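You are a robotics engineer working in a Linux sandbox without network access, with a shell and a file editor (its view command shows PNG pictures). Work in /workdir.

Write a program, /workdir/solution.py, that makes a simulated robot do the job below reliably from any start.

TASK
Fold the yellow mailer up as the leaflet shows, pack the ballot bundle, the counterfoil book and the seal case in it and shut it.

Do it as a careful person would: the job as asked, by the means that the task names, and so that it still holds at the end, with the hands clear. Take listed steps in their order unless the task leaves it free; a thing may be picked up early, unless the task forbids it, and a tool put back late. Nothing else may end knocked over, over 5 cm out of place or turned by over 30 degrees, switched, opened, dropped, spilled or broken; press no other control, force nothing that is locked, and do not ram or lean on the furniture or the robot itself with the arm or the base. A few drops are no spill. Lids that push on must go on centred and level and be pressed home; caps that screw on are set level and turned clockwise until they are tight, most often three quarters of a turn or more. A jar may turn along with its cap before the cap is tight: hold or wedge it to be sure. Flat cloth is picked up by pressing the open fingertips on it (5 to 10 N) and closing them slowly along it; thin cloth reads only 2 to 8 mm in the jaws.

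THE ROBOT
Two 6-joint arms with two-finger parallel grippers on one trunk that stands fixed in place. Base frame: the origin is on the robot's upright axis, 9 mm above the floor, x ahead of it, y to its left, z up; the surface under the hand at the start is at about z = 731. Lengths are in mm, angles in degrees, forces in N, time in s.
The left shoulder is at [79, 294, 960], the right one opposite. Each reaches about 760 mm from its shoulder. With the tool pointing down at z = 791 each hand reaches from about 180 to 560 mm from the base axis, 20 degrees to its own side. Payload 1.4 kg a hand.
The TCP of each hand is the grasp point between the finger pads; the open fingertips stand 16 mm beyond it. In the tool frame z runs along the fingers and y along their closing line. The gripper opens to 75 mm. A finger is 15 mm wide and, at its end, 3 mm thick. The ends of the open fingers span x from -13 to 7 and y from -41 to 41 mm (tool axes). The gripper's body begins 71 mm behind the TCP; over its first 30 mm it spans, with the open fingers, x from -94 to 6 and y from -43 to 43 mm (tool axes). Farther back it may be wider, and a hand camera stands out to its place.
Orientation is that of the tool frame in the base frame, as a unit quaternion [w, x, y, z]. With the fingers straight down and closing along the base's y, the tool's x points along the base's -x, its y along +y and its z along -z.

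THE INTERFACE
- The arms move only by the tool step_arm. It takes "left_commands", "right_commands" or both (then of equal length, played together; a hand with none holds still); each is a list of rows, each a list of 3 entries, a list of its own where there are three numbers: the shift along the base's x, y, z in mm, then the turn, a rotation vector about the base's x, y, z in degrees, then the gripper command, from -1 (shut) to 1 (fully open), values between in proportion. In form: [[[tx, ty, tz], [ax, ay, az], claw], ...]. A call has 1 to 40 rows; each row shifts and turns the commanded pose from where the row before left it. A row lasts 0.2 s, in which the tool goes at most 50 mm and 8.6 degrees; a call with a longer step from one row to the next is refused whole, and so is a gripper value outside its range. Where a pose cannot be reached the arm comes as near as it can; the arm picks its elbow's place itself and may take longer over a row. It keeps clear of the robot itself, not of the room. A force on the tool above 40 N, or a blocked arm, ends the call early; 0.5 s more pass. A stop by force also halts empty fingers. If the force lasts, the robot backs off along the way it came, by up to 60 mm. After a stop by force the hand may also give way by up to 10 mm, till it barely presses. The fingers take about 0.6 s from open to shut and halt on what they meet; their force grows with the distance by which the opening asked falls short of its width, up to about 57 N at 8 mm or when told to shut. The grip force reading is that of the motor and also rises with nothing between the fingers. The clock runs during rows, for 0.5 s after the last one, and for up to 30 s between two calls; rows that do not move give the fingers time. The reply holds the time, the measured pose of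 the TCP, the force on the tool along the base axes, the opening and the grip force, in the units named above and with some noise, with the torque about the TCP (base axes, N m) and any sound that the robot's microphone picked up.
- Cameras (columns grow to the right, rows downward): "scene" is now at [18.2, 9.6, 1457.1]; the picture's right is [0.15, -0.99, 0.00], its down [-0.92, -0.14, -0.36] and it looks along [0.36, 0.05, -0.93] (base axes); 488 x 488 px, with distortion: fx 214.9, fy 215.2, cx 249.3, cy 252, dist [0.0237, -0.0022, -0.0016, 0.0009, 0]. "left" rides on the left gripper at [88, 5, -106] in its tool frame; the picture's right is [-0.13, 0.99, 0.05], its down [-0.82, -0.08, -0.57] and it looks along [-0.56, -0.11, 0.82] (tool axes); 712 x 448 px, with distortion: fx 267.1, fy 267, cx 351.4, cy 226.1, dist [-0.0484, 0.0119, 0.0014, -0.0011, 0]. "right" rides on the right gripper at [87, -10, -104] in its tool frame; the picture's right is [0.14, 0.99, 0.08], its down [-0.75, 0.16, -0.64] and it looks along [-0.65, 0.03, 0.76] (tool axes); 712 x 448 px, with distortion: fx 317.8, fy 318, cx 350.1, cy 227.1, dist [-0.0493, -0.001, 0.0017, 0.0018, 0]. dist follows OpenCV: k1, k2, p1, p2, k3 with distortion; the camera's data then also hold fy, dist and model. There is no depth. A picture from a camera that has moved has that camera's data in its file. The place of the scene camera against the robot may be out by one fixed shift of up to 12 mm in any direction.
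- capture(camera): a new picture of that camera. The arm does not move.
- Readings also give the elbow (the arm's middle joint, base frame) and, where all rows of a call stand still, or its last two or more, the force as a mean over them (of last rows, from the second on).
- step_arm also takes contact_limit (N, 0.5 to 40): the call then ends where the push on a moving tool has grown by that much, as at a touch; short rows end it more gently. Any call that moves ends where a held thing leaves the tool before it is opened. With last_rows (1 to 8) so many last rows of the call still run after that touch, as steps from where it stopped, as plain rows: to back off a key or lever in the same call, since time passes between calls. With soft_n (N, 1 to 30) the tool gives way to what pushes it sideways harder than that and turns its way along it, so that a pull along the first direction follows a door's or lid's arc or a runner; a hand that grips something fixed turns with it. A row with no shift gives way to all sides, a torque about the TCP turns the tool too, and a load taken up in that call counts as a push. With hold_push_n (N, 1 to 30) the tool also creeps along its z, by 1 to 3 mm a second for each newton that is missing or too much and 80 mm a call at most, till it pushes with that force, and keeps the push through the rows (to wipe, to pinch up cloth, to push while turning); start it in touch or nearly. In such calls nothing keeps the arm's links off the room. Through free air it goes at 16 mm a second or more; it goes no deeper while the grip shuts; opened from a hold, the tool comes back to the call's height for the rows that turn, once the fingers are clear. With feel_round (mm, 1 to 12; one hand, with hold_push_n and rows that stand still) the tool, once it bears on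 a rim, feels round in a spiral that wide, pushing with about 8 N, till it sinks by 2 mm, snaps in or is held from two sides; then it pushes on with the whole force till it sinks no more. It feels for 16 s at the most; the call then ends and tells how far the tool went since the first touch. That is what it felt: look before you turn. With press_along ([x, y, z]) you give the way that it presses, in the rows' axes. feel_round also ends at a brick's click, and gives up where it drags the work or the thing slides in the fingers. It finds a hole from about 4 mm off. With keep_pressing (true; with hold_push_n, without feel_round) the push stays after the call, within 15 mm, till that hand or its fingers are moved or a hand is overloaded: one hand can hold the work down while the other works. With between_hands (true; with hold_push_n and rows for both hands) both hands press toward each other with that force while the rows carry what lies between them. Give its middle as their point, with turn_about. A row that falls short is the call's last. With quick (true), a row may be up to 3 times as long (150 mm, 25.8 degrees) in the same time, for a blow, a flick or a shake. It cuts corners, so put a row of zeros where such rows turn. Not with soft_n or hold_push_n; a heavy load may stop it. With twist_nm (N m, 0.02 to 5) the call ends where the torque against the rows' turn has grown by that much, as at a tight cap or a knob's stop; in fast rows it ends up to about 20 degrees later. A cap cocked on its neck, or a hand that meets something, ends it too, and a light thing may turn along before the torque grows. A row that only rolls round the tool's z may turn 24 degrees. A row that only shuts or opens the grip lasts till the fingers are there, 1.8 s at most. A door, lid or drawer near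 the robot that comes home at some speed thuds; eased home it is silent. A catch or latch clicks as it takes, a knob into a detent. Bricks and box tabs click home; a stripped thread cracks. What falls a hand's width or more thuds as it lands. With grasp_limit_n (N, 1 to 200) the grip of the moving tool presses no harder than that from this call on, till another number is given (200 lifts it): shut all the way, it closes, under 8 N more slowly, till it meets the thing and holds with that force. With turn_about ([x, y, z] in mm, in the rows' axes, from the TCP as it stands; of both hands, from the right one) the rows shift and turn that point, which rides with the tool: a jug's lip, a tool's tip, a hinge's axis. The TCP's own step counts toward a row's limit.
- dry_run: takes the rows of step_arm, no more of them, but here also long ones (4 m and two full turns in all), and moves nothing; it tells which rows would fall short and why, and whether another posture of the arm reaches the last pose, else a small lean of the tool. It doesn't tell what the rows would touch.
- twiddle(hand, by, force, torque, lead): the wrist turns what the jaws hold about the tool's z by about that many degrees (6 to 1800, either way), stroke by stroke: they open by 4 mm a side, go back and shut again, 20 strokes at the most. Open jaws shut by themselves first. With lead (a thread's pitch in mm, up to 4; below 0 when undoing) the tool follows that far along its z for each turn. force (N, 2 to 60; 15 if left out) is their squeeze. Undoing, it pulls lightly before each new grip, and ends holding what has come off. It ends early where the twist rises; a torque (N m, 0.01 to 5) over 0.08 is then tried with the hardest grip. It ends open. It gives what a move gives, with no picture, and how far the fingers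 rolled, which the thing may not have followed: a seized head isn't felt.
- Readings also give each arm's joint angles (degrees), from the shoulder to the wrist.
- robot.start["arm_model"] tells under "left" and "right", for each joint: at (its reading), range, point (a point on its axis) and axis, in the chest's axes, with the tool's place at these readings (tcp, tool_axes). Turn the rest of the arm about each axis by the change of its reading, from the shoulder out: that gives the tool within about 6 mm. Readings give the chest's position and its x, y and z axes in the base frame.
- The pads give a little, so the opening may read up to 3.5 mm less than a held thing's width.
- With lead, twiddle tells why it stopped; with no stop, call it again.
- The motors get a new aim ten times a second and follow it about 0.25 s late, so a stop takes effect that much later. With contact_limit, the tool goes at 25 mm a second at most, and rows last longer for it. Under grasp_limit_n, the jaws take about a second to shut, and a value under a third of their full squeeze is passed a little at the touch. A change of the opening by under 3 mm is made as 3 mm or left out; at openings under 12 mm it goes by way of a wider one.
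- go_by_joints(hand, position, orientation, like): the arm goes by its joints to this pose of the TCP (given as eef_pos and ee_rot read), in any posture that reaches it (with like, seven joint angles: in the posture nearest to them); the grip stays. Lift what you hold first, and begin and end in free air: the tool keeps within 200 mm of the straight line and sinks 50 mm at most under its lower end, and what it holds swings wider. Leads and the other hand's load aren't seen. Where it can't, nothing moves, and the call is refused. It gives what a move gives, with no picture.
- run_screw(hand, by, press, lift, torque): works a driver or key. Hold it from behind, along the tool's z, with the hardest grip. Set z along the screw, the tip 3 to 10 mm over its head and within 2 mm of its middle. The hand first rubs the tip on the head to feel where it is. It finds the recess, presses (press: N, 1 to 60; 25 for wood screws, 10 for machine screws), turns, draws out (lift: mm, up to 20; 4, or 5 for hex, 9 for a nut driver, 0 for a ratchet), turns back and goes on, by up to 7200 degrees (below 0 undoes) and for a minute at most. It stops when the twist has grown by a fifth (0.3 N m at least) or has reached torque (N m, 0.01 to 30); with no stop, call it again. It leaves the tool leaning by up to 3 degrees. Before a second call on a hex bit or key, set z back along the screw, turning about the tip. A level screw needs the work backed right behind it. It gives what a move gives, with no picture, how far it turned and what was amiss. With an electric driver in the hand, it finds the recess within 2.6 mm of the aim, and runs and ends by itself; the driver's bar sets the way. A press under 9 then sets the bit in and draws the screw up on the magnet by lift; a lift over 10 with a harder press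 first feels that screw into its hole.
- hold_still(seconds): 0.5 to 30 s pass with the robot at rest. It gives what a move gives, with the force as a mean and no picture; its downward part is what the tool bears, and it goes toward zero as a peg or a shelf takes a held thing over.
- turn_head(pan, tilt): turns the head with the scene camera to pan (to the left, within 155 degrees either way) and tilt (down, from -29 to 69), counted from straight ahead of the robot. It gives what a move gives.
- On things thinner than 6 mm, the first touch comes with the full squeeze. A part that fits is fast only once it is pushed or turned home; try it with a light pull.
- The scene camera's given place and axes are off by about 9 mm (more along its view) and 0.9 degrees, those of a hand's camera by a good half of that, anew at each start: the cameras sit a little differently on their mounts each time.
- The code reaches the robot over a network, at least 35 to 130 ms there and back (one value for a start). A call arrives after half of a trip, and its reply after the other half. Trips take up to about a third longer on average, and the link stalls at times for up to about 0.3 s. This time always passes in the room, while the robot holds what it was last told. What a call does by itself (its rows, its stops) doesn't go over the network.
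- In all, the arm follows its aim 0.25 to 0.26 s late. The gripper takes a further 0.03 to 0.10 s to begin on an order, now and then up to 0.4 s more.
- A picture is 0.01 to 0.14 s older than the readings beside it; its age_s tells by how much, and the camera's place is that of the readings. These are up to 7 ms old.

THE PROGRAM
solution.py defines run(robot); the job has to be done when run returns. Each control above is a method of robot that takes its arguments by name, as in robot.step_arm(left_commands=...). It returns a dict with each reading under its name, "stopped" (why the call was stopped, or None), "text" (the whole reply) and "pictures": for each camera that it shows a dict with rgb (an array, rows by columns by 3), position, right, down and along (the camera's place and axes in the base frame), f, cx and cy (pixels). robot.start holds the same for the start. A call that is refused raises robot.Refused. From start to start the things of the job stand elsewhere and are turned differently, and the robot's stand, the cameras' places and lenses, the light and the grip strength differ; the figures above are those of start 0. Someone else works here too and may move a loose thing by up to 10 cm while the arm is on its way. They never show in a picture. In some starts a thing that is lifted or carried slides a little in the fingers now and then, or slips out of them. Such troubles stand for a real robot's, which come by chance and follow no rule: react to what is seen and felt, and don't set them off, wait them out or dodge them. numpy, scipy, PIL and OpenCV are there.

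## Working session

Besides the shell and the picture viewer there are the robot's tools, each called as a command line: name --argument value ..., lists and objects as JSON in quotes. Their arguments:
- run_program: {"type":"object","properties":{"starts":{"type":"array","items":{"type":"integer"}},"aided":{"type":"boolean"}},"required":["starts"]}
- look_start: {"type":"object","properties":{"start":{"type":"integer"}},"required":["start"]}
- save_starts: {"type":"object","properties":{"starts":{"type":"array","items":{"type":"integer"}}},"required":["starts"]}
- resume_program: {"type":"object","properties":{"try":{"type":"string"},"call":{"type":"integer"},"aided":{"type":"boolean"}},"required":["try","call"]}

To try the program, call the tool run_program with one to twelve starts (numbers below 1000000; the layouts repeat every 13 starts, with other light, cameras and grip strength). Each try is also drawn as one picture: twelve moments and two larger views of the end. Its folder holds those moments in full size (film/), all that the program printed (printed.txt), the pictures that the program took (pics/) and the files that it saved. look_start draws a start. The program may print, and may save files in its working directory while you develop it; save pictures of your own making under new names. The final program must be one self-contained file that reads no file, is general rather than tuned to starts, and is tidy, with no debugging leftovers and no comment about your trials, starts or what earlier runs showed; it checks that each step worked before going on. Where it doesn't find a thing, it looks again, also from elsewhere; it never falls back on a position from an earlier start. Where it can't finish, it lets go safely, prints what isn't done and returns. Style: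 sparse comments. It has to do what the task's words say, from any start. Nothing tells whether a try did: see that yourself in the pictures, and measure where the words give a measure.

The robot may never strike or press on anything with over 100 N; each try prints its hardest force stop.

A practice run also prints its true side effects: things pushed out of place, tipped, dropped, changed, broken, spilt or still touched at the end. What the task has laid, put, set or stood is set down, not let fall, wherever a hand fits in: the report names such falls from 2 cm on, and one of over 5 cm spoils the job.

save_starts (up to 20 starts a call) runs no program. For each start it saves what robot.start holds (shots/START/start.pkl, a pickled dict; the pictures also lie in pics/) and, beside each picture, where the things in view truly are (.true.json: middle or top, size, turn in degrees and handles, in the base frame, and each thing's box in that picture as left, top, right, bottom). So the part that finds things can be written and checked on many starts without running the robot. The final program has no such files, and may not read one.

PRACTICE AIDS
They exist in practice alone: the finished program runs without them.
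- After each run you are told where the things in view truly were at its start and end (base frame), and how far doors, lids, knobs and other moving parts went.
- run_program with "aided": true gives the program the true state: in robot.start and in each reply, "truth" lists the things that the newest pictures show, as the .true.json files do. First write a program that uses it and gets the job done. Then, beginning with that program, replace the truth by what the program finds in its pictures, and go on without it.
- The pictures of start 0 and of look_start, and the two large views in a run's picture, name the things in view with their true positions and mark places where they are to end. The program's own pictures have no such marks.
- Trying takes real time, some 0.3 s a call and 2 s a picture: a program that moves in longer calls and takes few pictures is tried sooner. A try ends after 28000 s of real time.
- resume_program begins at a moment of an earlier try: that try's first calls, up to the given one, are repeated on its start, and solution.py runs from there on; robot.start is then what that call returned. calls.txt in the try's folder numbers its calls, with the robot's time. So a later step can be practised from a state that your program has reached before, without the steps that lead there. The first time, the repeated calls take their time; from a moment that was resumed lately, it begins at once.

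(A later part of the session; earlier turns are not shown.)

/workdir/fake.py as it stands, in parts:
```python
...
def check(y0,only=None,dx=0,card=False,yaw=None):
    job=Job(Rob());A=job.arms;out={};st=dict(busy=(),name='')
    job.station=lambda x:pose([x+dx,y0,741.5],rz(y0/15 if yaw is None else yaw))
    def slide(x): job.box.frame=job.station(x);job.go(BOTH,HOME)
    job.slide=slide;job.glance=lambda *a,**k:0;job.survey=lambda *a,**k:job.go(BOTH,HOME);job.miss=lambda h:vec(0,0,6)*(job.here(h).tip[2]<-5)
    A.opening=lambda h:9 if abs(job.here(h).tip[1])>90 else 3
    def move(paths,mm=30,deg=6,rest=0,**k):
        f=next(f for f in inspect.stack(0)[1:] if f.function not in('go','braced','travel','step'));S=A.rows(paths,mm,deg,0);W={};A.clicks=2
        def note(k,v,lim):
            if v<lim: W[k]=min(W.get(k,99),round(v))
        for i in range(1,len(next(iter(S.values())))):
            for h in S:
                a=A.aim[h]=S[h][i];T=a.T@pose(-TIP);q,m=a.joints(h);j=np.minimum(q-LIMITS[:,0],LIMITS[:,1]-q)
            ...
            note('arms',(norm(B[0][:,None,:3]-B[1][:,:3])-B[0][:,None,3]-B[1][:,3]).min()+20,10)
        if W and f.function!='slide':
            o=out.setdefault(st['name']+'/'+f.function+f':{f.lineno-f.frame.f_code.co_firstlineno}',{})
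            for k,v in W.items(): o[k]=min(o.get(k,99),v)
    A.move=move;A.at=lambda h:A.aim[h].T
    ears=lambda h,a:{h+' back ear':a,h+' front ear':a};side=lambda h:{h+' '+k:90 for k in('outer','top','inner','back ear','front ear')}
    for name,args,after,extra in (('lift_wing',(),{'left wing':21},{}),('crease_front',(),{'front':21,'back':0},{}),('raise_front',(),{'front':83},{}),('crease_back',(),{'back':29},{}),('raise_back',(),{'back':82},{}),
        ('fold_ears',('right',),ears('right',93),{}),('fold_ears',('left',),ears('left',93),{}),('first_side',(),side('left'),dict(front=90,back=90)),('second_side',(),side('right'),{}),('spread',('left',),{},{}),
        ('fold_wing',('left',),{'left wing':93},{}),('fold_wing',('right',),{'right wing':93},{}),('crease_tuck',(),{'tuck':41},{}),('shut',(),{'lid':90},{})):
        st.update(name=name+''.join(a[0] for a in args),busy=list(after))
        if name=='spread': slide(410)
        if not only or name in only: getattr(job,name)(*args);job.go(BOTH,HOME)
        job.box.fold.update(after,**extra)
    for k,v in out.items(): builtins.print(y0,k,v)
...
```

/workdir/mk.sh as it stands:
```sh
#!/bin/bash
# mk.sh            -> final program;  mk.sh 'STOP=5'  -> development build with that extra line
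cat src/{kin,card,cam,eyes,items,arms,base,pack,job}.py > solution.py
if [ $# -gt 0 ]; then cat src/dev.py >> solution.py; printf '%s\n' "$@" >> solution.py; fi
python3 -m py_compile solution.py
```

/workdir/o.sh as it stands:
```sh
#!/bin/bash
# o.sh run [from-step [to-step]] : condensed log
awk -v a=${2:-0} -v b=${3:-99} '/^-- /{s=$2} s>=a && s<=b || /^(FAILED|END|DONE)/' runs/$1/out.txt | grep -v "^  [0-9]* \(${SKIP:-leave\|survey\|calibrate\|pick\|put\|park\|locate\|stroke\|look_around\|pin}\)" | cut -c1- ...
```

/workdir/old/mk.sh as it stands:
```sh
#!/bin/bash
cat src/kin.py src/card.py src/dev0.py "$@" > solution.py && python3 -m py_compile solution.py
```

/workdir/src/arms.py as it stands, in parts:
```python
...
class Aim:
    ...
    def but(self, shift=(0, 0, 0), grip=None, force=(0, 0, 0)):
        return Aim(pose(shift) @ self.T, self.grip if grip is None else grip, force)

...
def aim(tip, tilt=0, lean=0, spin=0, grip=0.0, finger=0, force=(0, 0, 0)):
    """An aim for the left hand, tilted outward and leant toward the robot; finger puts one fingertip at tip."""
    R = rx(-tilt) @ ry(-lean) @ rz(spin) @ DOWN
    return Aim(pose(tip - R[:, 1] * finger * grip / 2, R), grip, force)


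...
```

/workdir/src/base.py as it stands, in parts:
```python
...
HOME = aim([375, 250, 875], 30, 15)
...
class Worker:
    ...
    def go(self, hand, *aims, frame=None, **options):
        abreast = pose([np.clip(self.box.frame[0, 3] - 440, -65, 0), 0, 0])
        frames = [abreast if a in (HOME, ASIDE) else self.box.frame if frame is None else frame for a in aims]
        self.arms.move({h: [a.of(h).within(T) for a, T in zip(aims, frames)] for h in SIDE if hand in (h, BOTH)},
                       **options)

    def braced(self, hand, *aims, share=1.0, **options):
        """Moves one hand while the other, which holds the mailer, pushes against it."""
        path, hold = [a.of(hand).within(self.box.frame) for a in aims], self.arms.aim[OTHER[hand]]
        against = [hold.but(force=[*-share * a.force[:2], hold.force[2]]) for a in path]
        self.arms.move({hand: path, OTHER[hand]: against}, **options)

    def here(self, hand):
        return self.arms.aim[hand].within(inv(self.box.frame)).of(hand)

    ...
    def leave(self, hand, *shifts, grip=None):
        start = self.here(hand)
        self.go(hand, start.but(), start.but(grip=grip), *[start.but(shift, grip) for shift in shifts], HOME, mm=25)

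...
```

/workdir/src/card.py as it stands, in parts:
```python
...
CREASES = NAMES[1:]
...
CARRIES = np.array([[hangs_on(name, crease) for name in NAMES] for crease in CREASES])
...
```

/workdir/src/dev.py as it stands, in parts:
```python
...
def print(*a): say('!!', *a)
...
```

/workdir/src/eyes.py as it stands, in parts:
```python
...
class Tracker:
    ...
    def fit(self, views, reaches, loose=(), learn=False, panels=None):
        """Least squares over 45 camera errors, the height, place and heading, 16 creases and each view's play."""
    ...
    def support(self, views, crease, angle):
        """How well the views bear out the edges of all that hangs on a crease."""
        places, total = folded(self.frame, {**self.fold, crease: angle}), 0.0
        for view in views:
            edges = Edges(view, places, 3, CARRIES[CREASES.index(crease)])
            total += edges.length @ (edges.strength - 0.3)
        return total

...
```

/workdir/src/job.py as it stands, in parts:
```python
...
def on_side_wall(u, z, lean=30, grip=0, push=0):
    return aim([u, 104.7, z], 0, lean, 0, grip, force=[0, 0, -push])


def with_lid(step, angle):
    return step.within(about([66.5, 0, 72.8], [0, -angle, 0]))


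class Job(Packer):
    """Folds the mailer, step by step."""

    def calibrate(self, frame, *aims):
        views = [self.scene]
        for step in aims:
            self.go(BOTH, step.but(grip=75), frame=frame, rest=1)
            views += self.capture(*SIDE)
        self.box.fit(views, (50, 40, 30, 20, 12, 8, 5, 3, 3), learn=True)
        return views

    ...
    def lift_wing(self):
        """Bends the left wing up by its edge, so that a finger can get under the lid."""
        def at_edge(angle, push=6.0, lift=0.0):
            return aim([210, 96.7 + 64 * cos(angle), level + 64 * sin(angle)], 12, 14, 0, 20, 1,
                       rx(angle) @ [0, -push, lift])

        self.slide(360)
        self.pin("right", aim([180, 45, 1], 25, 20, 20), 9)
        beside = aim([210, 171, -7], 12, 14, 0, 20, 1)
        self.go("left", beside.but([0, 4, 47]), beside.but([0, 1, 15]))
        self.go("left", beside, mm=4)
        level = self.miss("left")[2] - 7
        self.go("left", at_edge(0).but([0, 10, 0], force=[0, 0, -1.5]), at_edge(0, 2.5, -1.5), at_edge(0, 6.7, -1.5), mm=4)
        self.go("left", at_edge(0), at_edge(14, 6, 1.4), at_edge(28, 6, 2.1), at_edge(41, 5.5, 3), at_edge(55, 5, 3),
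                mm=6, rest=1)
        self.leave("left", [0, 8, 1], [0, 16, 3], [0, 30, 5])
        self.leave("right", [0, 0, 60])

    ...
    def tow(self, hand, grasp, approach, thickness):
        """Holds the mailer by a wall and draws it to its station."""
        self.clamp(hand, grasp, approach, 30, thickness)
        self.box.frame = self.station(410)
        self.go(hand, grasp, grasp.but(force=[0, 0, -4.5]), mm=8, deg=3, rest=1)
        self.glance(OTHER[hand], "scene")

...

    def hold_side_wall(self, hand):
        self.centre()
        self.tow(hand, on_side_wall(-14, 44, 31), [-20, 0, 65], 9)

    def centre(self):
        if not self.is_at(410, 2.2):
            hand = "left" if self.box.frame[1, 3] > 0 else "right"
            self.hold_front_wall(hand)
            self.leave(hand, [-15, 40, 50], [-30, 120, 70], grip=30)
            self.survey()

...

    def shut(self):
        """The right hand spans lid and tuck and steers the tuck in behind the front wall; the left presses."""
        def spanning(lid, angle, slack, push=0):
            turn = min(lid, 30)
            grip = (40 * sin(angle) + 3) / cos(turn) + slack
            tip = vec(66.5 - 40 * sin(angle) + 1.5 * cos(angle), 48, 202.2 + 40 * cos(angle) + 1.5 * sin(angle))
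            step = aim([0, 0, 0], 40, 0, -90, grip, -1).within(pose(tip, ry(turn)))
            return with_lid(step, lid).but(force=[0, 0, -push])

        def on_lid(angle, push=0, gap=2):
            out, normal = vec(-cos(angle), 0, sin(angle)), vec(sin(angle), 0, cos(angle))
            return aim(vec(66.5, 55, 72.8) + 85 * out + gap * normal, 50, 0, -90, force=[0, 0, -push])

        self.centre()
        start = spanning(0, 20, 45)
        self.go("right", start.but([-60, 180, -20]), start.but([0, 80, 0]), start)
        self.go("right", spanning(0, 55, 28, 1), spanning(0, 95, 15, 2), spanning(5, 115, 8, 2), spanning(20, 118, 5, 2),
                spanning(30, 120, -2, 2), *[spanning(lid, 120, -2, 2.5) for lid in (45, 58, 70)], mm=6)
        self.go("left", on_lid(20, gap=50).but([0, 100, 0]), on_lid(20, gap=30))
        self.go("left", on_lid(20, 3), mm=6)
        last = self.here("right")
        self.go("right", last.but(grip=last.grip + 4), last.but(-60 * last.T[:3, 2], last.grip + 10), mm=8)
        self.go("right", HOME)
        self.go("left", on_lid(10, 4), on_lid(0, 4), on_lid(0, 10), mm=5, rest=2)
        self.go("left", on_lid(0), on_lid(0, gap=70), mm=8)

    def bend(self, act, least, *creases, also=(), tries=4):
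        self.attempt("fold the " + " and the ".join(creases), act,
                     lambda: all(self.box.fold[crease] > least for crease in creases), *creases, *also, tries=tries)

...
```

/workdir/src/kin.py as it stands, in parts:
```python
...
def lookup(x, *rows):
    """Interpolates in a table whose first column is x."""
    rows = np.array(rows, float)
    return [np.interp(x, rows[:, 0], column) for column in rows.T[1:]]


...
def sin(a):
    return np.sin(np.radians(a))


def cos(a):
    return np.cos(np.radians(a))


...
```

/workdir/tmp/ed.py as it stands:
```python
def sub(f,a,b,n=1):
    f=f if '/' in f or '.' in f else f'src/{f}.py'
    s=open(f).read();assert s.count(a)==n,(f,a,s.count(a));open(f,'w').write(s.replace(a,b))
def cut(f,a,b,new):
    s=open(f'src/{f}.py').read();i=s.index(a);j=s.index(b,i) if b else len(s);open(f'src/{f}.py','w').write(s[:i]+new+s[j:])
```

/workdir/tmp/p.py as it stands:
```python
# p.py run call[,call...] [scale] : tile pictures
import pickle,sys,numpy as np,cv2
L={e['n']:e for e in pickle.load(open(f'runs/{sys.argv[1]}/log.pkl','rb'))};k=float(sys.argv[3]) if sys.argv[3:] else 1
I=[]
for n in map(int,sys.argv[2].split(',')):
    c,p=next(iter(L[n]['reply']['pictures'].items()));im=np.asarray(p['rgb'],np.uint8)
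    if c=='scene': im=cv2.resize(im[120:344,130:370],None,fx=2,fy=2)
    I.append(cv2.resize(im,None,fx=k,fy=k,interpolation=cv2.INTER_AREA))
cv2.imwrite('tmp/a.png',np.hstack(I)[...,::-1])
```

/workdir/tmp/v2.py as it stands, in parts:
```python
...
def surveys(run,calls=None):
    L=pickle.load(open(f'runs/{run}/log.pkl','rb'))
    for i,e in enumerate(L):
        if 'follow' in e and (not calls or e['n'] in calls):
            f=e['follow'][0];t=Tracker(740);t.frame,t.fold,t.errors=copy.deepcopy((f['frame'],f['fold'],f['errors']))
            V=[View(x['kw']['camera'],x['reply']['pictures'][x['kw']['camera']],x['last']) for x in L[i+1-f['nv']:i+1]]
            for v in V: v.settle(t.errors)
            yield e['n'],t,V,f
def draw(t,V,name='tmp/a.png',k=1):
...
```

```bash
cd /workdir && python3 - <<'E'
exec(open('tmp/ed.py').read())
cut('job','    def shut(self):','    def bend(self','''    def span_tuck(self):
        """Bends the tuck far under and holds it so, with one finger on it and the other behind the lid."""
        def on_tuck(angle, push=0):
            grip, tilt = lookup(angle, (20, 70, 50), (95, 70, 39), (120, 50, 35), (135, 41, 35))
            return aim([66.5 - 48 * sin(angle) + 3 * cos(angle), 40, 202.2 + 48 * cos(angle) + 2 * sin(angle)],
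                       tilt, 0, -90, grip, -1, [0.25 * push, 0, -push])

        self.hold_side_wall("left", 45)
        self.go("right", on_tuck(20).but([-30, 170, -40]), on_tuck(20).but([0, 85, 0]), on_tuck(20), grasp_limit_n=200)
        self.braced("right", on_tuck(45), on_tuck(70, 2.5), on_tuck(95, 4), on_tuck(120, 3.5), on_tuck(135, 3), mm=6, rest=1)
        self.leave("left", [-25, 0, 40], [-45, 20, 60], grip=30)

    def lower_lid(self):
        """The right hand steers the tuck in behind the front wall, and the left takes the lid over."""
        def lowered(angle):
            step = with_lid(aim([47, 40, 169], 35, -10 * min(angle / 45, 1), -90, 41), angle)
            return step.but(force=[-0.6 * sin(2 * angle), 0, -3])

        self.go("right", *[lowered(angle) for angle in (15, 30, 45, 58, 70)], mm=6)
        self.go("left", on_lid(70, gap=50).but([0, 100, 0]), on_lid(70, gap=30))
        self.go("left", on_lid(70, 3), mm=6)
        last = self.here("right")
        self.go("right", last.but(grip=last.grip + 4), last.but(-60 * last.T[:3, 2], last.grip + 10), mm=8)
        self.go("right", HOME)

    def shut(self):
        self.span_tuck()
        self.lower_lid()
        self.go("left", on_lid(80, 4), on_lid(90, 4), on_lid(90, 10), mm=5, rest=2)
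        self.go("left", on_lid(90), on_lid(90, gap=70), mm=8)

''')
sub('job','''

class Job(Packer):''','''

def on_lid(angle, push=0, gap=2):
    return aim(with_lid(aim([66.5 + gap, 45, 158]), angle).tip, 43, 0, -70, force=[0, 0, -push])


class Job(Packer):''')
sub('job','''    def hold_side_wall(self, hand):
        self.centre()
        self.tow(hand, on_side_wall(-14, 44, 31), [-20, 0, 65], 9)''','''    def hold_side_wall(self, hand, lean=31):
        self.centre()
        self.tow(hand, on_side_wall(-14, 44 + (lean - 31) / 2, lean), [10 - lean, 0, 65], 9)''')
sub('fake.py',"job.slide=slide;","job.slide=slide;job.centre=lambda:0;")
E
./mk.sh && python3 fake.py 'for y in(0,40,-40,80): check(y,["shut","crease_tuck"])'
```

```text
-40 shut/lower_lid:10 {'r q3': 2}
-40 shut/lower_lid:11 {'r q3': 3}
80 shut/span_tuck:8 {'r reach': -5}
80 shut/span_tuck:9 {'r reach': -2}
```

```bash
cd /workdir && ./mk.sh 'ONCE=1' "SPLIT=('shut','span_tuck','lower_lid')"
```

```text
(no output)
```

resume_program --try "077_start10" --call 533 --aided true

```text
start 10: the program ran to its end; ended at 1032 s after 36 calls; force stops 0; side effects: none; picture: runs/078_start10/film.png
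truly, at the start (base frame, mm): yellow mailer middle [423.0, 74.0, 742.0], turned 138.0 degrees; ballot bundle middle [580.0, 318.0, 749.0], turned 157.0 degrees; yellow mailer inside top [420.0, 71.0, 744.0], turned 138.0 degrees; counterfoil book middle [425.0, -389.0, 749.0], turned -175.0 degrees; seal case middle [436.0, 374.0, 749.0], turned 131.0 degrees; yellow mailer lid middle [285.0, -77.0, 742.0], turned to -0.0 degrees (shut 90.0, open 0.0); yellow mailer right lid wing middle [193.0, 6.0, 742.0], turned to 0.0 degrees (shut 90.0, open 0.0); yellow mailer back wall middle [353.0, -2.0, 742.0], turned to -0.0 degrees (shut 90.0, open 0.0); yellow mailer right back ear middle [254.0, 90.0, 742.0], turned to 0.0 degrees (shut 90.0, open 0.0); yellow mailer tuck flap middle [220.0, -150.0, 742.0], turned to -0.0 degrees (shut 90.0, open 0.0); yellow mailer left lid wing middle [377.0, -161.0, 742.0], turned to 0.0 degrees (shut 90.0, open 0.0); yellow mailer left back ear middle [455.0, -92.0, 742.0], turned to 0.0 degrees (shut 90.0, open 0.0); yellow mailer right outer wall middle [315.0, 172.0, 742.0], turned to -0.0 degrees (shut 90.0, open 0.0); yellow mailer right wall top middle [286.0, 198.0, 742.0], turned to 0.0 degrees (shut 90.0, open 0.0); yellow mailer right inner wall middle [256.0, 225.0, 742.0], turned to 0.0 degrees (shut 90.0, open 0.0); yellow mailer left outer wall middle [530.0, -23.0, 742.0], turned to -0.0 degrees (shut 90.0, open 0.0)
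truly, at the end (base frame, mm): yellow mailer middle [396.0, -4.0, 742.0], turned -86.0 degrees; yellow mailer right wall top middle [403.0, -109.0, 816.0], turned to 87.5 degrees (shut 90.0, open 0.0); yellow mailer left wall top middle [390.0, 101.0, 816.0], turned to 77.3 degrees (shut 90.0, open 0.0); yellow mailer right front ear middle [366.0, -111.0, 778.0], turned to 89.6 degrees (shut 90.0, open 0.0); yellow mailer left front ear middle [353.0, 99.0, 778.0], turned to 89.6 degrees (shut 90.0, open 0.0); yellow mailer right outer wall middle [403.0, -112.0, 779.0], turned to 89.6 degrees (shut 90.0, open 0.0); yellow mailer left outer wall middle [389.0, 104.0, 779.0], turned to 89.8 degrees (shut 90.0, open 0.0); yellow mailer right inner wall middle [403.0, -105.0, 780.0], turned to 91.9 degrees (shut 90.0, open 0.0); yellow mailer right lid wing middle [403.0, -99.0, 786.0], turned to 93.3 degrees (shut 90.0, open 0.0); yellow mailer left inner wall middle [390.0, 97.0, 781.0], turned to 102.0 degrees (shut 90.0, open 0.0); yellow mailer front wall middle [329.0, -8.0, 779.0], turned to 89.3 degrees (shut 90.0, open 0.0); yellow mailer tuck flap middle [332.0, -8.0, 778.0], turned to 88.7 degrees (shut 90.0, open 0.0); yellow mailer lid middle [397.0, -4.0, 813.0], turned to 91.0 degrees (shut 90.0, open 0.0); leaflet middle [717.0, -437.0, 874.0], turned -102.0 degrees
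truly, parts that move: yellow mailer lid turns from 90 (shut) to 0 (open) degrees: -0 at the start, -17.4 to 91 on the way, 91 at the end; yellow mailer right lid wing turns from 90 (shut) to 0 (open) degrees: 0 at the start, 0 to 170.7 on the way, 93.3 at the end; yellow mailer back wall turns from 90 (shut) to 0 (open) degrees: -0 at the start, -0 to 91.1 on the way, 91 at the end; yellow mailer right back ear turns from 90 (shut) to 0 (open) degrees: 0 at the start, 0 to 89.8 on the way, 89.6 at the end; yellow mailer tuck flap turns from 90 (shut) to 0 (open) degrees: -0 at the start, -0.2 to 140.7 on the way, 88.7 at the end; yellow mailer left lid wing turns from 90 (shut) to 0 (open) degrees: 0 at the start, 0 to 170.8 on the way, 92.8 at the end; yellow mailer left back ear turns from 90 (shut) to 0 (open) degrees: 0 at the start, 0 to 89.8 on the way, 89.6 at the end; yellow mailer right outer wall turns from 90 (shut) to 0 (open) degrees: -0 at the start, -0 to 90.2 on the way, 89.6 at the end
```

```bash
cd /workdir && SKIP=survey ./o.sh 078_start10 19 19 | head -60
```

```text
-- 19 shut the lid
  534 clamp l[-14 105 51]e[-2 1 -1]F[-1 1 0]g40 box[-1 0 0] f=90 b=90 lfe=90 lbe=90 lo=90 lt=78 li=101 lw=94 rfe=90 rt=88
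  535 clamp l[-14 105 51]e[1 -1 -1]F[-1 1 1]g9 box[-1 -1 0] 
  536 tow l[-14 105 51]e[0 -1 -1]F[-1 2 4]g9 box[-1 0 0] 
 * 538 see 0.85 [409 0 0] box[-1 0 0] lt=88/78 li=90/102
  539 span_tuck r[58 210 208]e[0 1 -2]F[-3 0 -1]g70 box[-1 0 0] rw=93
  540 span_tuck r[88 125 248]e[-1 -2 0]F[-5 0 -1]g70 box[-1 0 0] tuck=44
  541 span_tuck r[88 40 248]e[1 0 -1]F[-1 0 0]g70 box[-1 0 0] 
  542 span_tuck r[70 40 238]e[3 -1 4]F[4 0 1]g70 l[-14 104 51]e[0 -1 -1]F[-1 1 5]g9 box[-1 0 0] tuck=48
  543 span_tuck r[57 40 220]e[7 2 1]F[2 1 3]g70 l[-14 104 51]e[0 0 -2]F[-1 1 4]g9 box[-1 0 0] tuck=75
  544 span_tuck r[53 40 200]e[9 2 4]F[2 0 6]g70 l[-14 104 51]e[0 0 -2]F[-1 2 3]g9 box[-1 0 0] tuck=99
  545 span_tuck r[48 40 180]e[0 1 -5]F[0 0 4]g50 l[-14 104 51]e[0 0 -2]F[-1 0 6]g9 box[-1 0 0] tuck=127
  546 span_tuck r[51 40 170]e[-2 2 -2]F[-1 -1 4]g41 l[-14 104 51]e[0 0 -2]F[-1 2 7]g9 box[-1 0 0] tuck=136
  547 leave l[-66 250 132]e[2 3 -1]F[-2 -1 0]g0 box[-1 0 0] rbe=90 ro=90 ri=92
  548 lower_lid r[23 40 161]e[-3 5 -5]F[2 -2 2]g41 box[-7 -4 0] lid=10 tuck=140
  549 lower_lid r[2 40 146]e[0 5 -1]F[3 -1 2]g42 box[-8 -3 1] lid=23
  550 lower_lid r[-15 40 127]e[1 5 3]F[1 2 4]g42 box[-8 -3 1] lid=37
  551 lower_lid r[-25 40 107]e[-3 5 -5]F[-1 0 4]g42 box[-8 -3 1] lid=57
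  >> 552 ['stopped in row 4 (right hand): the held thing left the tool; the commanded pose is now the measured one']
  553 lower_lid r[-31 40 87]e[-3 5 -2]F[-2 1 7]g41 box[-7 -2 1] lid=69
  554 lower_lid l[4 145 149]e[0 -1 1]F[-3 0 -1]g0 box[-7 -2 1] 
  555 lower_lid l[-3 45 130]e[-3 0 1]F[0 0 0]g0 box[-7 -2 1] 
  556 lower_lid l[-13 45 104]e[-2 3 -3]F[0 1 7]g0 box[-7 -2 1] lid=72
  557 lower_lid r[-31 40 87]e[-2 5 -1]F[-2 1 4]g44 box[-7 -2 1] 
  558 lower_lid r[-72 74 114]e[-1 -2 1]F[0 0 -1]g50 box[-3 -4 4] tuck=102
  559 lower_lid r[-64 250 132]e[-1 1 -4]F[-2 -2 0]g0 box[-3 -4 4] 
  560 shut l[-17 45 90]e[0 1 -3]F[2 -1 2]g0 box[-3 -4 4] lid=84 tuck=96
  561 shut l[-19 45 75]e[1 0 1]F[1 1 5]g0 box[-3 -4 4] lid=91 tuck=89
  563 shut l[-19 45 75]e[2 2 -1]F[1 1 14]g0 box[-3 -4 4] 
  564 shut l[-19 45 75]e[1 0 2]F[-2 2 3]g0 box[-3 -4 4] 
  565 shut l[-19 45 143]e[1 -1 5]F[0 0 -1]g0 box[-3 -4 4] 
 * 569 see 0.89 [407 -2 3] box[-1 -2 0] lid=86/91 lfe=85/90 lt=88/77 li=92/102 lw=16/93 rfe=96/90 rw=16/93
FAILED 19 shut the lid could not fold the lid
END f=89 b=91 lid=91 tuck=89 lfe=90 lbe=90 lo=90 lt=77 li=102 lw=93 rfe=90 rbe=90 ro=90 rt=88 ri=92 rw=93 wall 107
```

```bash
cd /workdir && cat src/cam.py src/eyes.py; cat tmp/v2.py; python3 tmp/p.py 078_start10 567,568,569
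```

```text
def yellowness(rgb):
    return (rgb[..., 1] - rgb[..., 2]) / (rgb[..., 1] + rgb[..., 2] + 20)


class View:
    """A picture with its lens, its place and the parts of the robot that stand in it."""

    def __init__(self, camera, picture, reply):
        self.camera = camera
        self.rgb = cv2.GaussianBlur(np.asarray(picture["rgb"], np.float32), (0, 0), 0.7)
        self.f = vec(picture["f"], picture.get("fy", picture["f"]))
        self.centre = vec(picture["cx"], picture["cy"])
        self.dist = np.array(picture.get("dist", np.zeros(5)), float)
        u, _, vt = np.linalg.svd(np.array([picture["right"], picture["down"], picture["along"]], float).T)
        self.mount = pose(picture["position"], u @ vt)
        self.joints = {hand: inverse(reading(reply, hand), side)[0] for hand, side in SIDE.items()}
        self.opening = {hand: reply[hand + "_opening"] for hand in SIDE}
        self.play = np.zeros(6)
        if camera in SIDE:
            self.mount = inv(reading(reply, camera)) @ self.mount

    def on_mount(self, errors):
        return pose(errors[6:9]) @ self.mount @ pose(R=rot(errors[9:12]))

    def placed(self, errors):
        """The camera's pose, given six joint offsets, the shift and turn of its mount and the shoulder's shift."""
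        if self.camera not in SIDE:
            return self.on_mount(errors)
        tool = forward(self.joints[self.camera] + errors[:6] + self.play, SIDE[self.camera])
        return pose(errors[12:]) @ tool @ self.on_mount(errors)

    def settle(self, errors):
        self.T = self.placed(errors[self.camera])
        self.eye = self.T[:3, 3]
        parts = []
        for hand, side in SIDE.items():
            own = hand == self.camera
            gripper, arm = bulk(self.joints[hand] + errors[hand][:6] + own * self.play, side, self.opening[hand])
            parts.append(np.vstack([gripper] if own else [gripper, arm]) + [*errors[hand][12:], 0])
        self.balls = np.vstack(parts)

    def project(self, points, T=None):
        p = apply(inv(self.T if T is None else T), points)
        z = np.maximum(p[..., 2], 1.0)
        x, y = p[..., 0] / z, p[..., 1] / z
        r = np.minimum(x * x + y * y, 3.5)
        k1, k2, p1, p2, k3 = self.dist
        return np.stack([x * k + 2 * p1 * x * y + p2 * (r + 2 * x * x),
                         y * k + p1 * (r + 2 * y * y) + 2 * p2 * x * y], -1) * self.f + self.centre

    def sample(self, pixels):
        return cv2.remap(self.rgb, pixels.astype(np.float32), None, cv2.INTER_LINEAR, borderMode=cv2.BORDER_REPLICATE)

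    def sees(self, points):
        """Which points are in the picture and not behind the robot."""
        pixels, centres, radii = self.project(points), self.balls[:, :3] - self.eye, self.balls[:, 3] + 3
        along = unit(points - self.eye) @ centres.T
        hidden = (dot(centres, centres) - along ** 2 < radii ** 2) & (along > 0)
        hidden &= along - radii < norm(points - self.eye)[..., None]
        past_trunk = np.cross(points - self.eye, TRUNK_EDGE - self.eye)[..., 1] > 0
        return ((pixels > 3) & (pixels < vec(*self.rgb.shape[1::-1]) - 4)).all(-1) & ~hidden.any(-1) & (
            past_trunk | (self.eye[0] > TRUNK_EDGE[0]))


class Edges:
    """The edges of the mailer that a view should show, and how strongly it shows an edge beside each."""

    def __init__(self, view, places, reach, panels=None):
        rim = RIM if panels is None else RIM[panels[RIM[:, 0].astype(int)]]
        panel, crease = rim[:, 0].astype(int), rim[:, 7] > 0
        R, each = places[panel, :3, :3], np.arange(len(rim))
        point, out, face = dot(R, rim[:, None, 1:4]) + places[panel, :3, 3], dot(R, rim[:, None, 4:7]), R[..., 2]
        normal = unit(np.cross(np.cross(out, face), point - view.eye))
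        normal *= np.where(dot(normal, out) < 0, -1, 1)[:, None]
        within = cast(places, view.eye, point - 1.5 * out - view.eye)
        within[panel, each] = np.inf
        point += normal * 1.5 * np.where(crease, 1, abs(dot(normal, face)))[:, None]
        pixel = view.project(point)
        step = view.project(point + normal) - pixel
        scale = np.maximum(norm(step), 1e-3)
        beyond = cast(places, view.eye, point + normal * (2 + 1.5 / scale)[:, None] - view.eye)
        free, gap = np.isinf(beyond.min(0)), (beyond.min(0) - 1) * norm(point - view.eye)
        behind = places[beyond.argmin(0)]
        level = (abs(dot(behind[:, :3, 2], face)) > 0.97) & (abs(dot(behind[:, :3, 2], point - behind[:, :3, 3])) < 4)
        keep = (within.min(0) > 0.998) & (free | ~level & (crease | (gap > -3))) & view.sees(point)
        self.panel, self.point, self.normal, self.free, self.scale = (a[keep] for a in (panel, point, normal, free, scale))
        self.length = np.minimum(norm(np.cross(np.cross(out, face), unit(point - view.eye)))[keep] * self.scale * 2, 1)
        self.offset = self.strength = np.zeros(0)
        if keep.any():
            self.search(view, pixel[keep], unit(step[keep]), np.clip(reach * self.scale, 1.5, 50))

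    def search(self, view, pixel, way, reach):
        offsets = np.arange(-np.ceil(reach.max()) - 2.5, np.ceil(reach.max()) + 2.6, 0.5)
        rgb = view.sample(pixel[:, None] + way[:, None] * offsets[:, None])
        inner, outer, offsets, each = rgb[:, :-8], rgb[:, 8:], offsets[4:-4], np.arange(len(pixel))
        contrast = norm(rgb[:, 2:-6] - rgb[:, 6:-2]) / (np.maximum(norm(inner), norm(outer)) + 20)
        drop = yellowness(inner) - yellowness(outer) * np.minimum((norm(outer) + 20) / (norm(inner) + 20), 1)
        gate = np.where(self.free[:, None], drop - 0.02, yellowness(outer) - 0.17)
        gate = np.clip(np.minimum(gate, yellowness(inner) - 0.2) / 0.06, 0, 1)
        strength = gate * contrast / (contrast + np.where(self.free, 0.08, 0.06)[:, None])
        peak = (contrast[:, 1:-1] >= contrast[:, :-2]) & (contrast[:, 1:-1] >= contrast[:, 2:])
        near = np.exp(-0.5 * (offsets[1:-1] / reach[:, None]) ** 2) * (abs(offsets[1:-1]) <= reach[:, None])
        merit = strength[:, 1:-1] * near * peak
        k = merit.argmax(1) + 1
        a, b, c = (contrast[each, k + i] for i in (-1, 0, 1))
        self.offset = (offsets[k] + np.clip(0.25 * (a - c) / np.minimum(a - 2 * b + c, -1e-6), -0.5, 0.5)) / self.scale
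        self.strength = merit.max(1)


CAMERAS = ("left", "right", "scene")
PLAY = vec(0.15, 0.1, 0.1, 0.12, 0.12, 0.12)
APEX = vec(6, 39.5, 16.5)
CELL = 4.0
GRID = np.stack(np.meshgrid(np.arange(40, 1000, CELL), np.arange(-760, 761, CELL), indexing="ij"), -1)


def cell_of(points):
    return np.round((np.asarray(points)[..., :2] - GRID[0, 0]) / CELL).astype(np.int32)


def cover(polygons):
    """The cells of the table's grid that lie under these polygons."""
    cells = np.zeros(GRID.shape[:2], np.uint8)
    for polygon in polygons:
        cv2.fillPoly(cells, [np.ascontiguousarray(cell_of(polygon)[:, ::-1])], 1)
    return cells > 0


def shadow(frame, angles, eye=vec(0, 0, 1e6)):
    """The cells of the table that the mailer hides from an eye."""
    corners = [apply(T, panel[3]) for T, panel in zip(folded(frame, angles), PANELS.values())]
    return cover([eye + (c - eye) * (frame[2, 3] - eye[2]) / (c[:, 2:] - eye[2]) for c in corners])


class Tracker:
    """Fits the mailer's pose and folds to pictures, and with them the errors of arms and cameras."""

    def __init__(self, table):
        self.errors = {camera: np.zeros(15) for camera in CAMERAS}
        self.frame = pose([400, 0, table + 1.5])
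        self.fold, self.fast = dict.fromkeys(CREASES, 0.0), set()
        hand = np.r_[np.repeat([0.45, 2, 4.5, 0.35], 3), 8, 3, 2]
        self.known = np.diag(1 / np.r_[hand, hand, np.repeat([1, 1, 9, 0.6, 1], 3), 15] ** 2)

    def nudge(self, views, step):
        for i, camera in enumerate(CAMERAS):
            self.errors[camera] = self.errors[camera] + step[15 * i:15 * i + 15]
        self.frame = pose(self.frame[:3, 3] + step[[46, 47, 45]], rz(heading(self.frame) + step[48]))
        self.fold = {name: self.fold[name] + change for name, change in zip(CREASES, step[49:])}
        for i, view in enumerate(views):
            view.play = view.play + step[65 + 6 * i:71 + 6 * i]
            view.settle(self.errors)

    def fit(self, views, reaches, loose=(), learn=False, panels=None):
        """Least squares over 45 camera errors, the height, place and heading, 16 creases and each view's play."""
        slack = [30 if name in loose else 0.05 if name in self.fast else 3 if abs(self.fold[name]) > 6 else 0.7
                 for name in CREASES]
        prior = np.diag(1 / np.r_[np.full(46, 1e-3), 50, 50, 20, slack, np.tile(PLAY, len(views))] ** 2)
        if learn:
            prior[:46, :46] = self.known
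        moved = np.concatenate([np.zeros(65)] + [view.play for view in views])
        for reach in reaches:
            normal, right = prior.copy(), -prior @ moved
            places = folded(self.frame, self.fold)
            axes = [(self.frame[:3, 3], vec(0, 0, 1))]
            axes += [(apply(T, at), T[:3, :3] @ axis) for T, (_, at, axis, _) in list(zip(places, PANELS.values()))[1:]]
            turns = np.radians([np.r_[np.cross(at, axis), axis] for at, axis in axes]).T
            for i, view in enumerate(views):
                edges, first = Edges(view, places, reach, panels), 15 * CAMERAS.index(view.camera)
                lever = np.c_[edges.normal, np.cross(edges.point, edges.normal)]
                shifts = [twist(view.T, view.placed(self.errors[view.camera] + e)) for e in np.eye(15) * 1e-3]
                J = np.zeros((len(lever), len(prior)))
                J[:, first:first + 15] = -1e3 * lever @ np.transpose(shifts)
                J[:, 65 + 6 * i:71 + 6 * i] = J[:, first:first + 6]
                J[:, [46, 47, 45]] = edges.normal
                J[:, 48:65] = lever @ turns
                J[:, 49:65] *= CARRIES[:, edges.panel].T
                noise = np.sqrt(0.6 + (0.3 / edges.scale) ** 2 + (reach / 8) ** 2)
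                weight = edges.length * edges.strength ** 2 * np.where(edges.free, 1, 0.5 if reach < 9 else 0)
                weight /= (2.5 * noise) ** 2 + edges.offset ** 2
                normal += J.T @ (J * weight[:, None])
                right += J.T @ (weight * edges.offset)
            step = np.linalg.solve(normal, right)
            moved += step
            self.nudge(views, step)
        spread = np.linalg.inv(normal)
        self.doubt = dict(zip(CREASES, np.sqrt(np.diag(spread)[49:])))
        if learn:
            self.known = np.linalg.inv(spread[:46, :46])

    def fit_fingertips(self, views):
        """Ties a hand camera to its open fingertips, the apexes of what stays dark in all of its views."""
        view, light = views[0], np.max([v.rgb[..., :2].mean(-1) for v in views], 0).astype(np.uint8)
        for side in (1, -1):
            errors, first, tip = self.errors[view.camera], 15 * CAMERAS.index(view.camera), APEX * [1, side, 1]
            guess, *beside = [view.project(tip, view.on_mount(errors + e)) for e in np.eye(16, 15, -1) * 1e-3]
            patch = cv2.resize(cv2.getRectSubPix(light, (41, 41), guess), None, fx=4, fy=4)
            blobs = ndimage.label(patch < cv2.threshold(patch, 0, 1, cv2.THRESH_OTSU)[0])[0]
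            rows, columns = np.nonzero(np.isin(blobs, blobs[-1]) & (blobs > 0))
            if len(rows) < 200:
                continue
            miss = vec(columns[rows < rows.min() + 6].mean() + 0.5, rows.min()) / 4 - 20.5
            if norm(miss) < 12:
                J = np.zeros((2, 46))
                J[:, first:first + 15] = 1e3 * (beside - guess).T
                self.known += J.T @ J / 0.25
                self.nudge([], np.r_[np.linalg.solve(self.known, J.T @ miss / 0.25), np.zeros(19)])

    def agreement(self, view):
        """The share of the mailer's outline that the view shows where it should be."""
        edges = Edges(view, folded(self.frame, self.fold), 3)
        length = edges.length * edges.free
        return (length @ (edges.strength > 0.3) + 2) / (length.sum() + 3)

    def support(self, views, crease, angle):
        """How well the views bear out the edges of all that hangs on a crease."""
        places, total = folded(self.frame, {**self.fold, crease: angle}), 0.0
        for view in views:
            edges = Edges(view, places, 3, CARRIES[CREASES.index(crease)])
            total += edges.length @ (edges.strength - 0.3)
        return total

    def follow(self, views, creases=()):
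        """Updates the pose, measures these creases anew and tells how well the result fits."""
        steady = ~CARRIES[[CREASES.index(crease) for crease in creases]].any(0)
        self.fit(views, (25, 15, 8, 5), panels=steady)
        for crease in (name for name, fixed in zip(NAMES, steady) if not fixed):
            angle = max(np.arange(-45, 126, 3.0), key=lambda a: self.support(views, crease, a))
            if crease in creases or self.support(views, crease, angle) > max(self.support(views, crease, self.fold[crease]), 0) + 8:
                self.fold[crease] = angle
        self.fit(views, (10, 6, 4, 3, 3), creases)
        return np.mean([self.agreement(view) for view in views])

    def search(self, view):
        """Finds the mailer anywhere on the table, folded as it was last seen."""
        points = np.dstack([GRID, np.full(GRID.shape[:2], self.frame[2, 3])])
        rgb = view.sample(view.project(points))
        yellow = np.clip(np.minimum(rgb[..., 0], rgb[..., 1]) - rgb[..., 2], 0, None)
        best = -np.inf
        for turn in range(-180, 180, 5):
            frame = pose([*np.clip(self.frame[:2, 3], [400, -300], [600, 300]), self.frame[2, 3]], rz(turn))
            shape = shadow(frame, self.fold, view.eye).astype(np.float32)
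            shape -= cv2.GaussianBlur(shape, (0, 0), 6)
            row, column = cell_of(frame[:3, 3]).tolist()
            match = cv2.filter2D(yellow, -1, shape / norm(shape.ravel()), anchor=(column, row),
                                 borderType=cv2.BORDER_CONSTANT)
            if match.max() > best:
                best, found = match.max(), pose(points.reshape(-1, 3)[match.argmax()], rz(turn))
        self.frame = found
# replay follow() on logged surveys: python3 tmp/v2.py run [call ...]
import pickle,sys,time,copy,numpy as np
exec(''.join(open(f'src/{n}.py').read() for n in 'kin card cam eyes items'.split()))
TN={'front':'front wall','back':'back wall','lid':'lid','tuck':'tuck flap'}
for _h in SIDE: TN.update({f'{_h} {a}':f'{_h} {b}' for a,b in(('front ear','front ear'),('back ear','back ear'),('outer','outer wall'),('top','wall top'),('inner','inner wall'),('wing','lid wing'))})
def short(n): return n if n in('lid','tuck') else ''.join(w[0] for w in n.split())
def surveys(run,calls=None):
    L=pickle.load(open(f'runs/{run}/log.pkl','rb'))
    for i,e in enumerate(L):
        if 'follow' in e and (not calls or e['n'] in calls):
            f=e['follow'][0];t=Tracker(740);t.frame,t.fold,t.errors=copy.deepcopy((f['frame'],f['fold'],f['errors']))
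            V=[View(x['kw']['camera'],x['reply']['pictures'][x['kw']['camera']],x['last']) for x in L[i+1-f['nv']:i+1]]
            for v in V: v.settle(t.errors)
            yield e['n'],t,V,f
def draw(t,V,name='tmp/a.png',k=1):
    ims=[]
    for v in V:
        im=cv2.resize(np.clip(v.rgb,0,255).astype(np.uint8),None,fx=k,fy=k);E=Edges(v,folded(t.frame,t.fold),3)
        for p,s,fr in zip(v.project(E.point),E.strength,E.free): cv2.circle(im,tuple(np.round((p+.5)*k-.5).astype(int).tolist()),1,((0,255,0) if fr else (0,160,255)) if s>.3 else ((255,0,0) if fr else (255,0,255)),-1)
        ims.append(np.pad(im,((0,int(488*k)-im.shape[0]),(0,0),(0,0))))
    im=np.hstack(ims)
    if name: cv2.imwrite(name,im[...,::-1])
    return im
if __name__=='__main__':
    for n,t,V,f in surveys(sys.argv[1],[int(a) for a in sys.argv[2:]]):
        if f['creases'] or sys.argv[2:]:
            t0=time.time();q=t.follow(V,f['creases'])
            print(n,f'{q:.2f} {time.time()-t0:.1f}s',*[f"{short(k)}={t.fold[k]:.0f}/{f['truth'][m]['now']:.0f}" for k,m in TN.items() if m in f['truth'] and (k in f['creases'] or abs(t.fold[k]-f['truth'][m]['now'])>4)])
            if sys.argv[2:]: draw(t,V)
```

View /workdir/runs/078_start10/film.png

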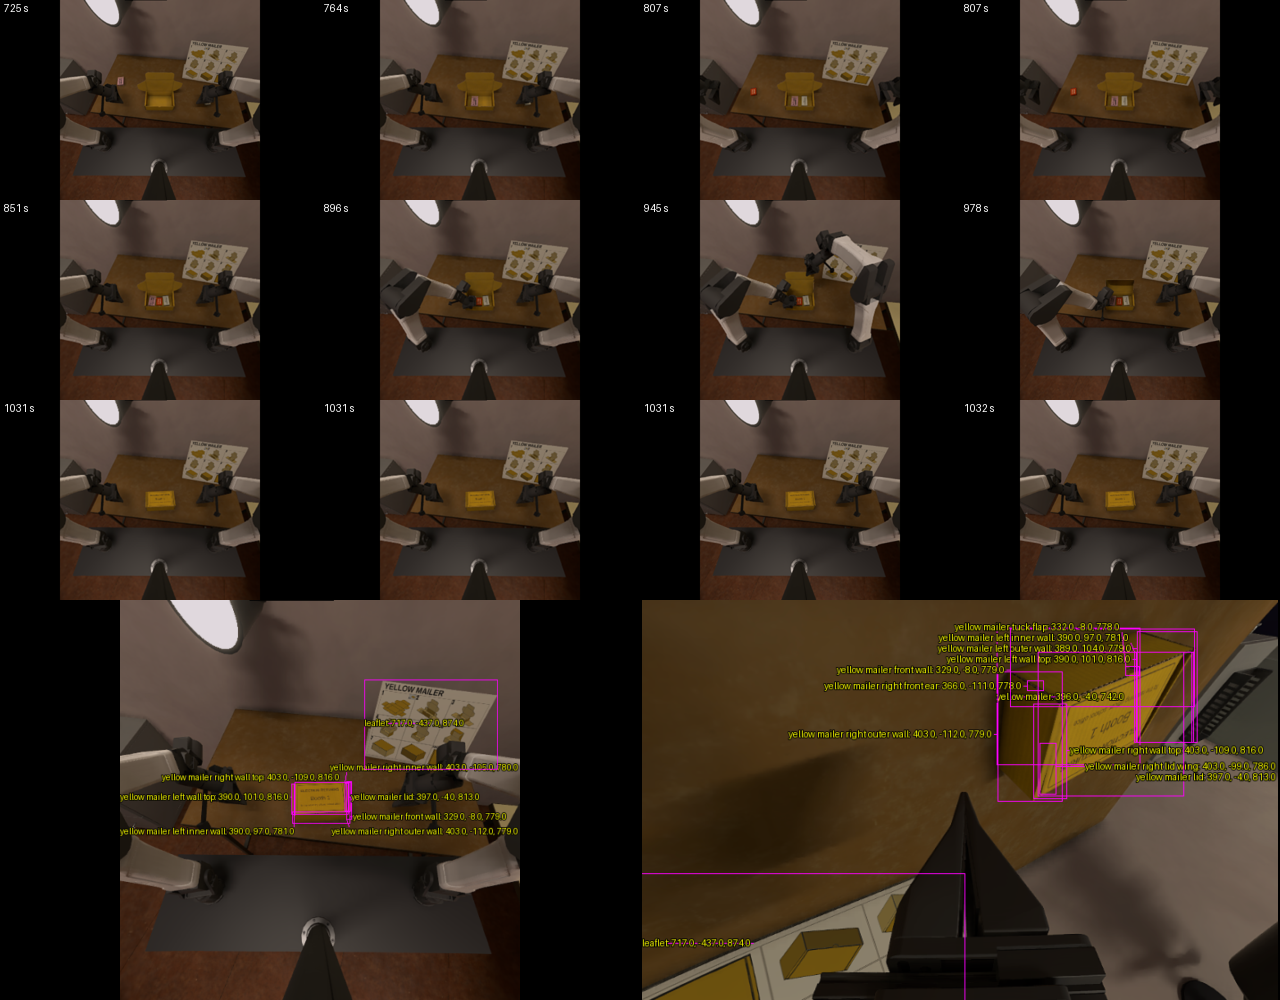

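```bash
cd /workdir && cat > tmp/v4.py <<'E'
exec(open('tmp/v2.py').read().split("if __name__")[0])
for run,c in (('078_start10',569),('077_start10',547)):
  for n,t,V,f in surveys(run,[c]):
    t.fold.update({'tuck':90.,'left wing':90.,'right wing':90.,'lid':90.});t.fast=set(CREASES)-{'lid','front','back'}
    t.fit(V,(25,15,8,5),panels=~CARRIES[CREASES.index('lid')])
    print(run,[(a,round(t.support(V,'lid',a))) for a in range(45,112,3)])
    draw(t,V,f'tmp/a{c}.png')
E
python3 tmp/v4.py
```

```text
078_start10 [(45, -12), (48, 8), (51, -18), (54, 10), (57, 25), (60, 19), (63, 47), (66, 49), (69, 63), (72, 70), (75, 65), (78, 49), (81, 56), (84, 64), (87, 118), (90, 115), (93, 117), (96, 64), (99, 51), (102, 47), (105, 49), (108, 51), (111, 51)]
077_start10 [(45, -43), (48, -17), (51, -21), (54, -20), (57, 66), (60, -9), (63, -17), (66, -37), (69, -49), (72, -48), (75, -44), (78, -28), (81, -36), (84, -30), (87, -22), (90, -6), (93, 6), (96, 3), (99, 2), (102, 5), (105, 3), (108, 4), (111, 2)]
```

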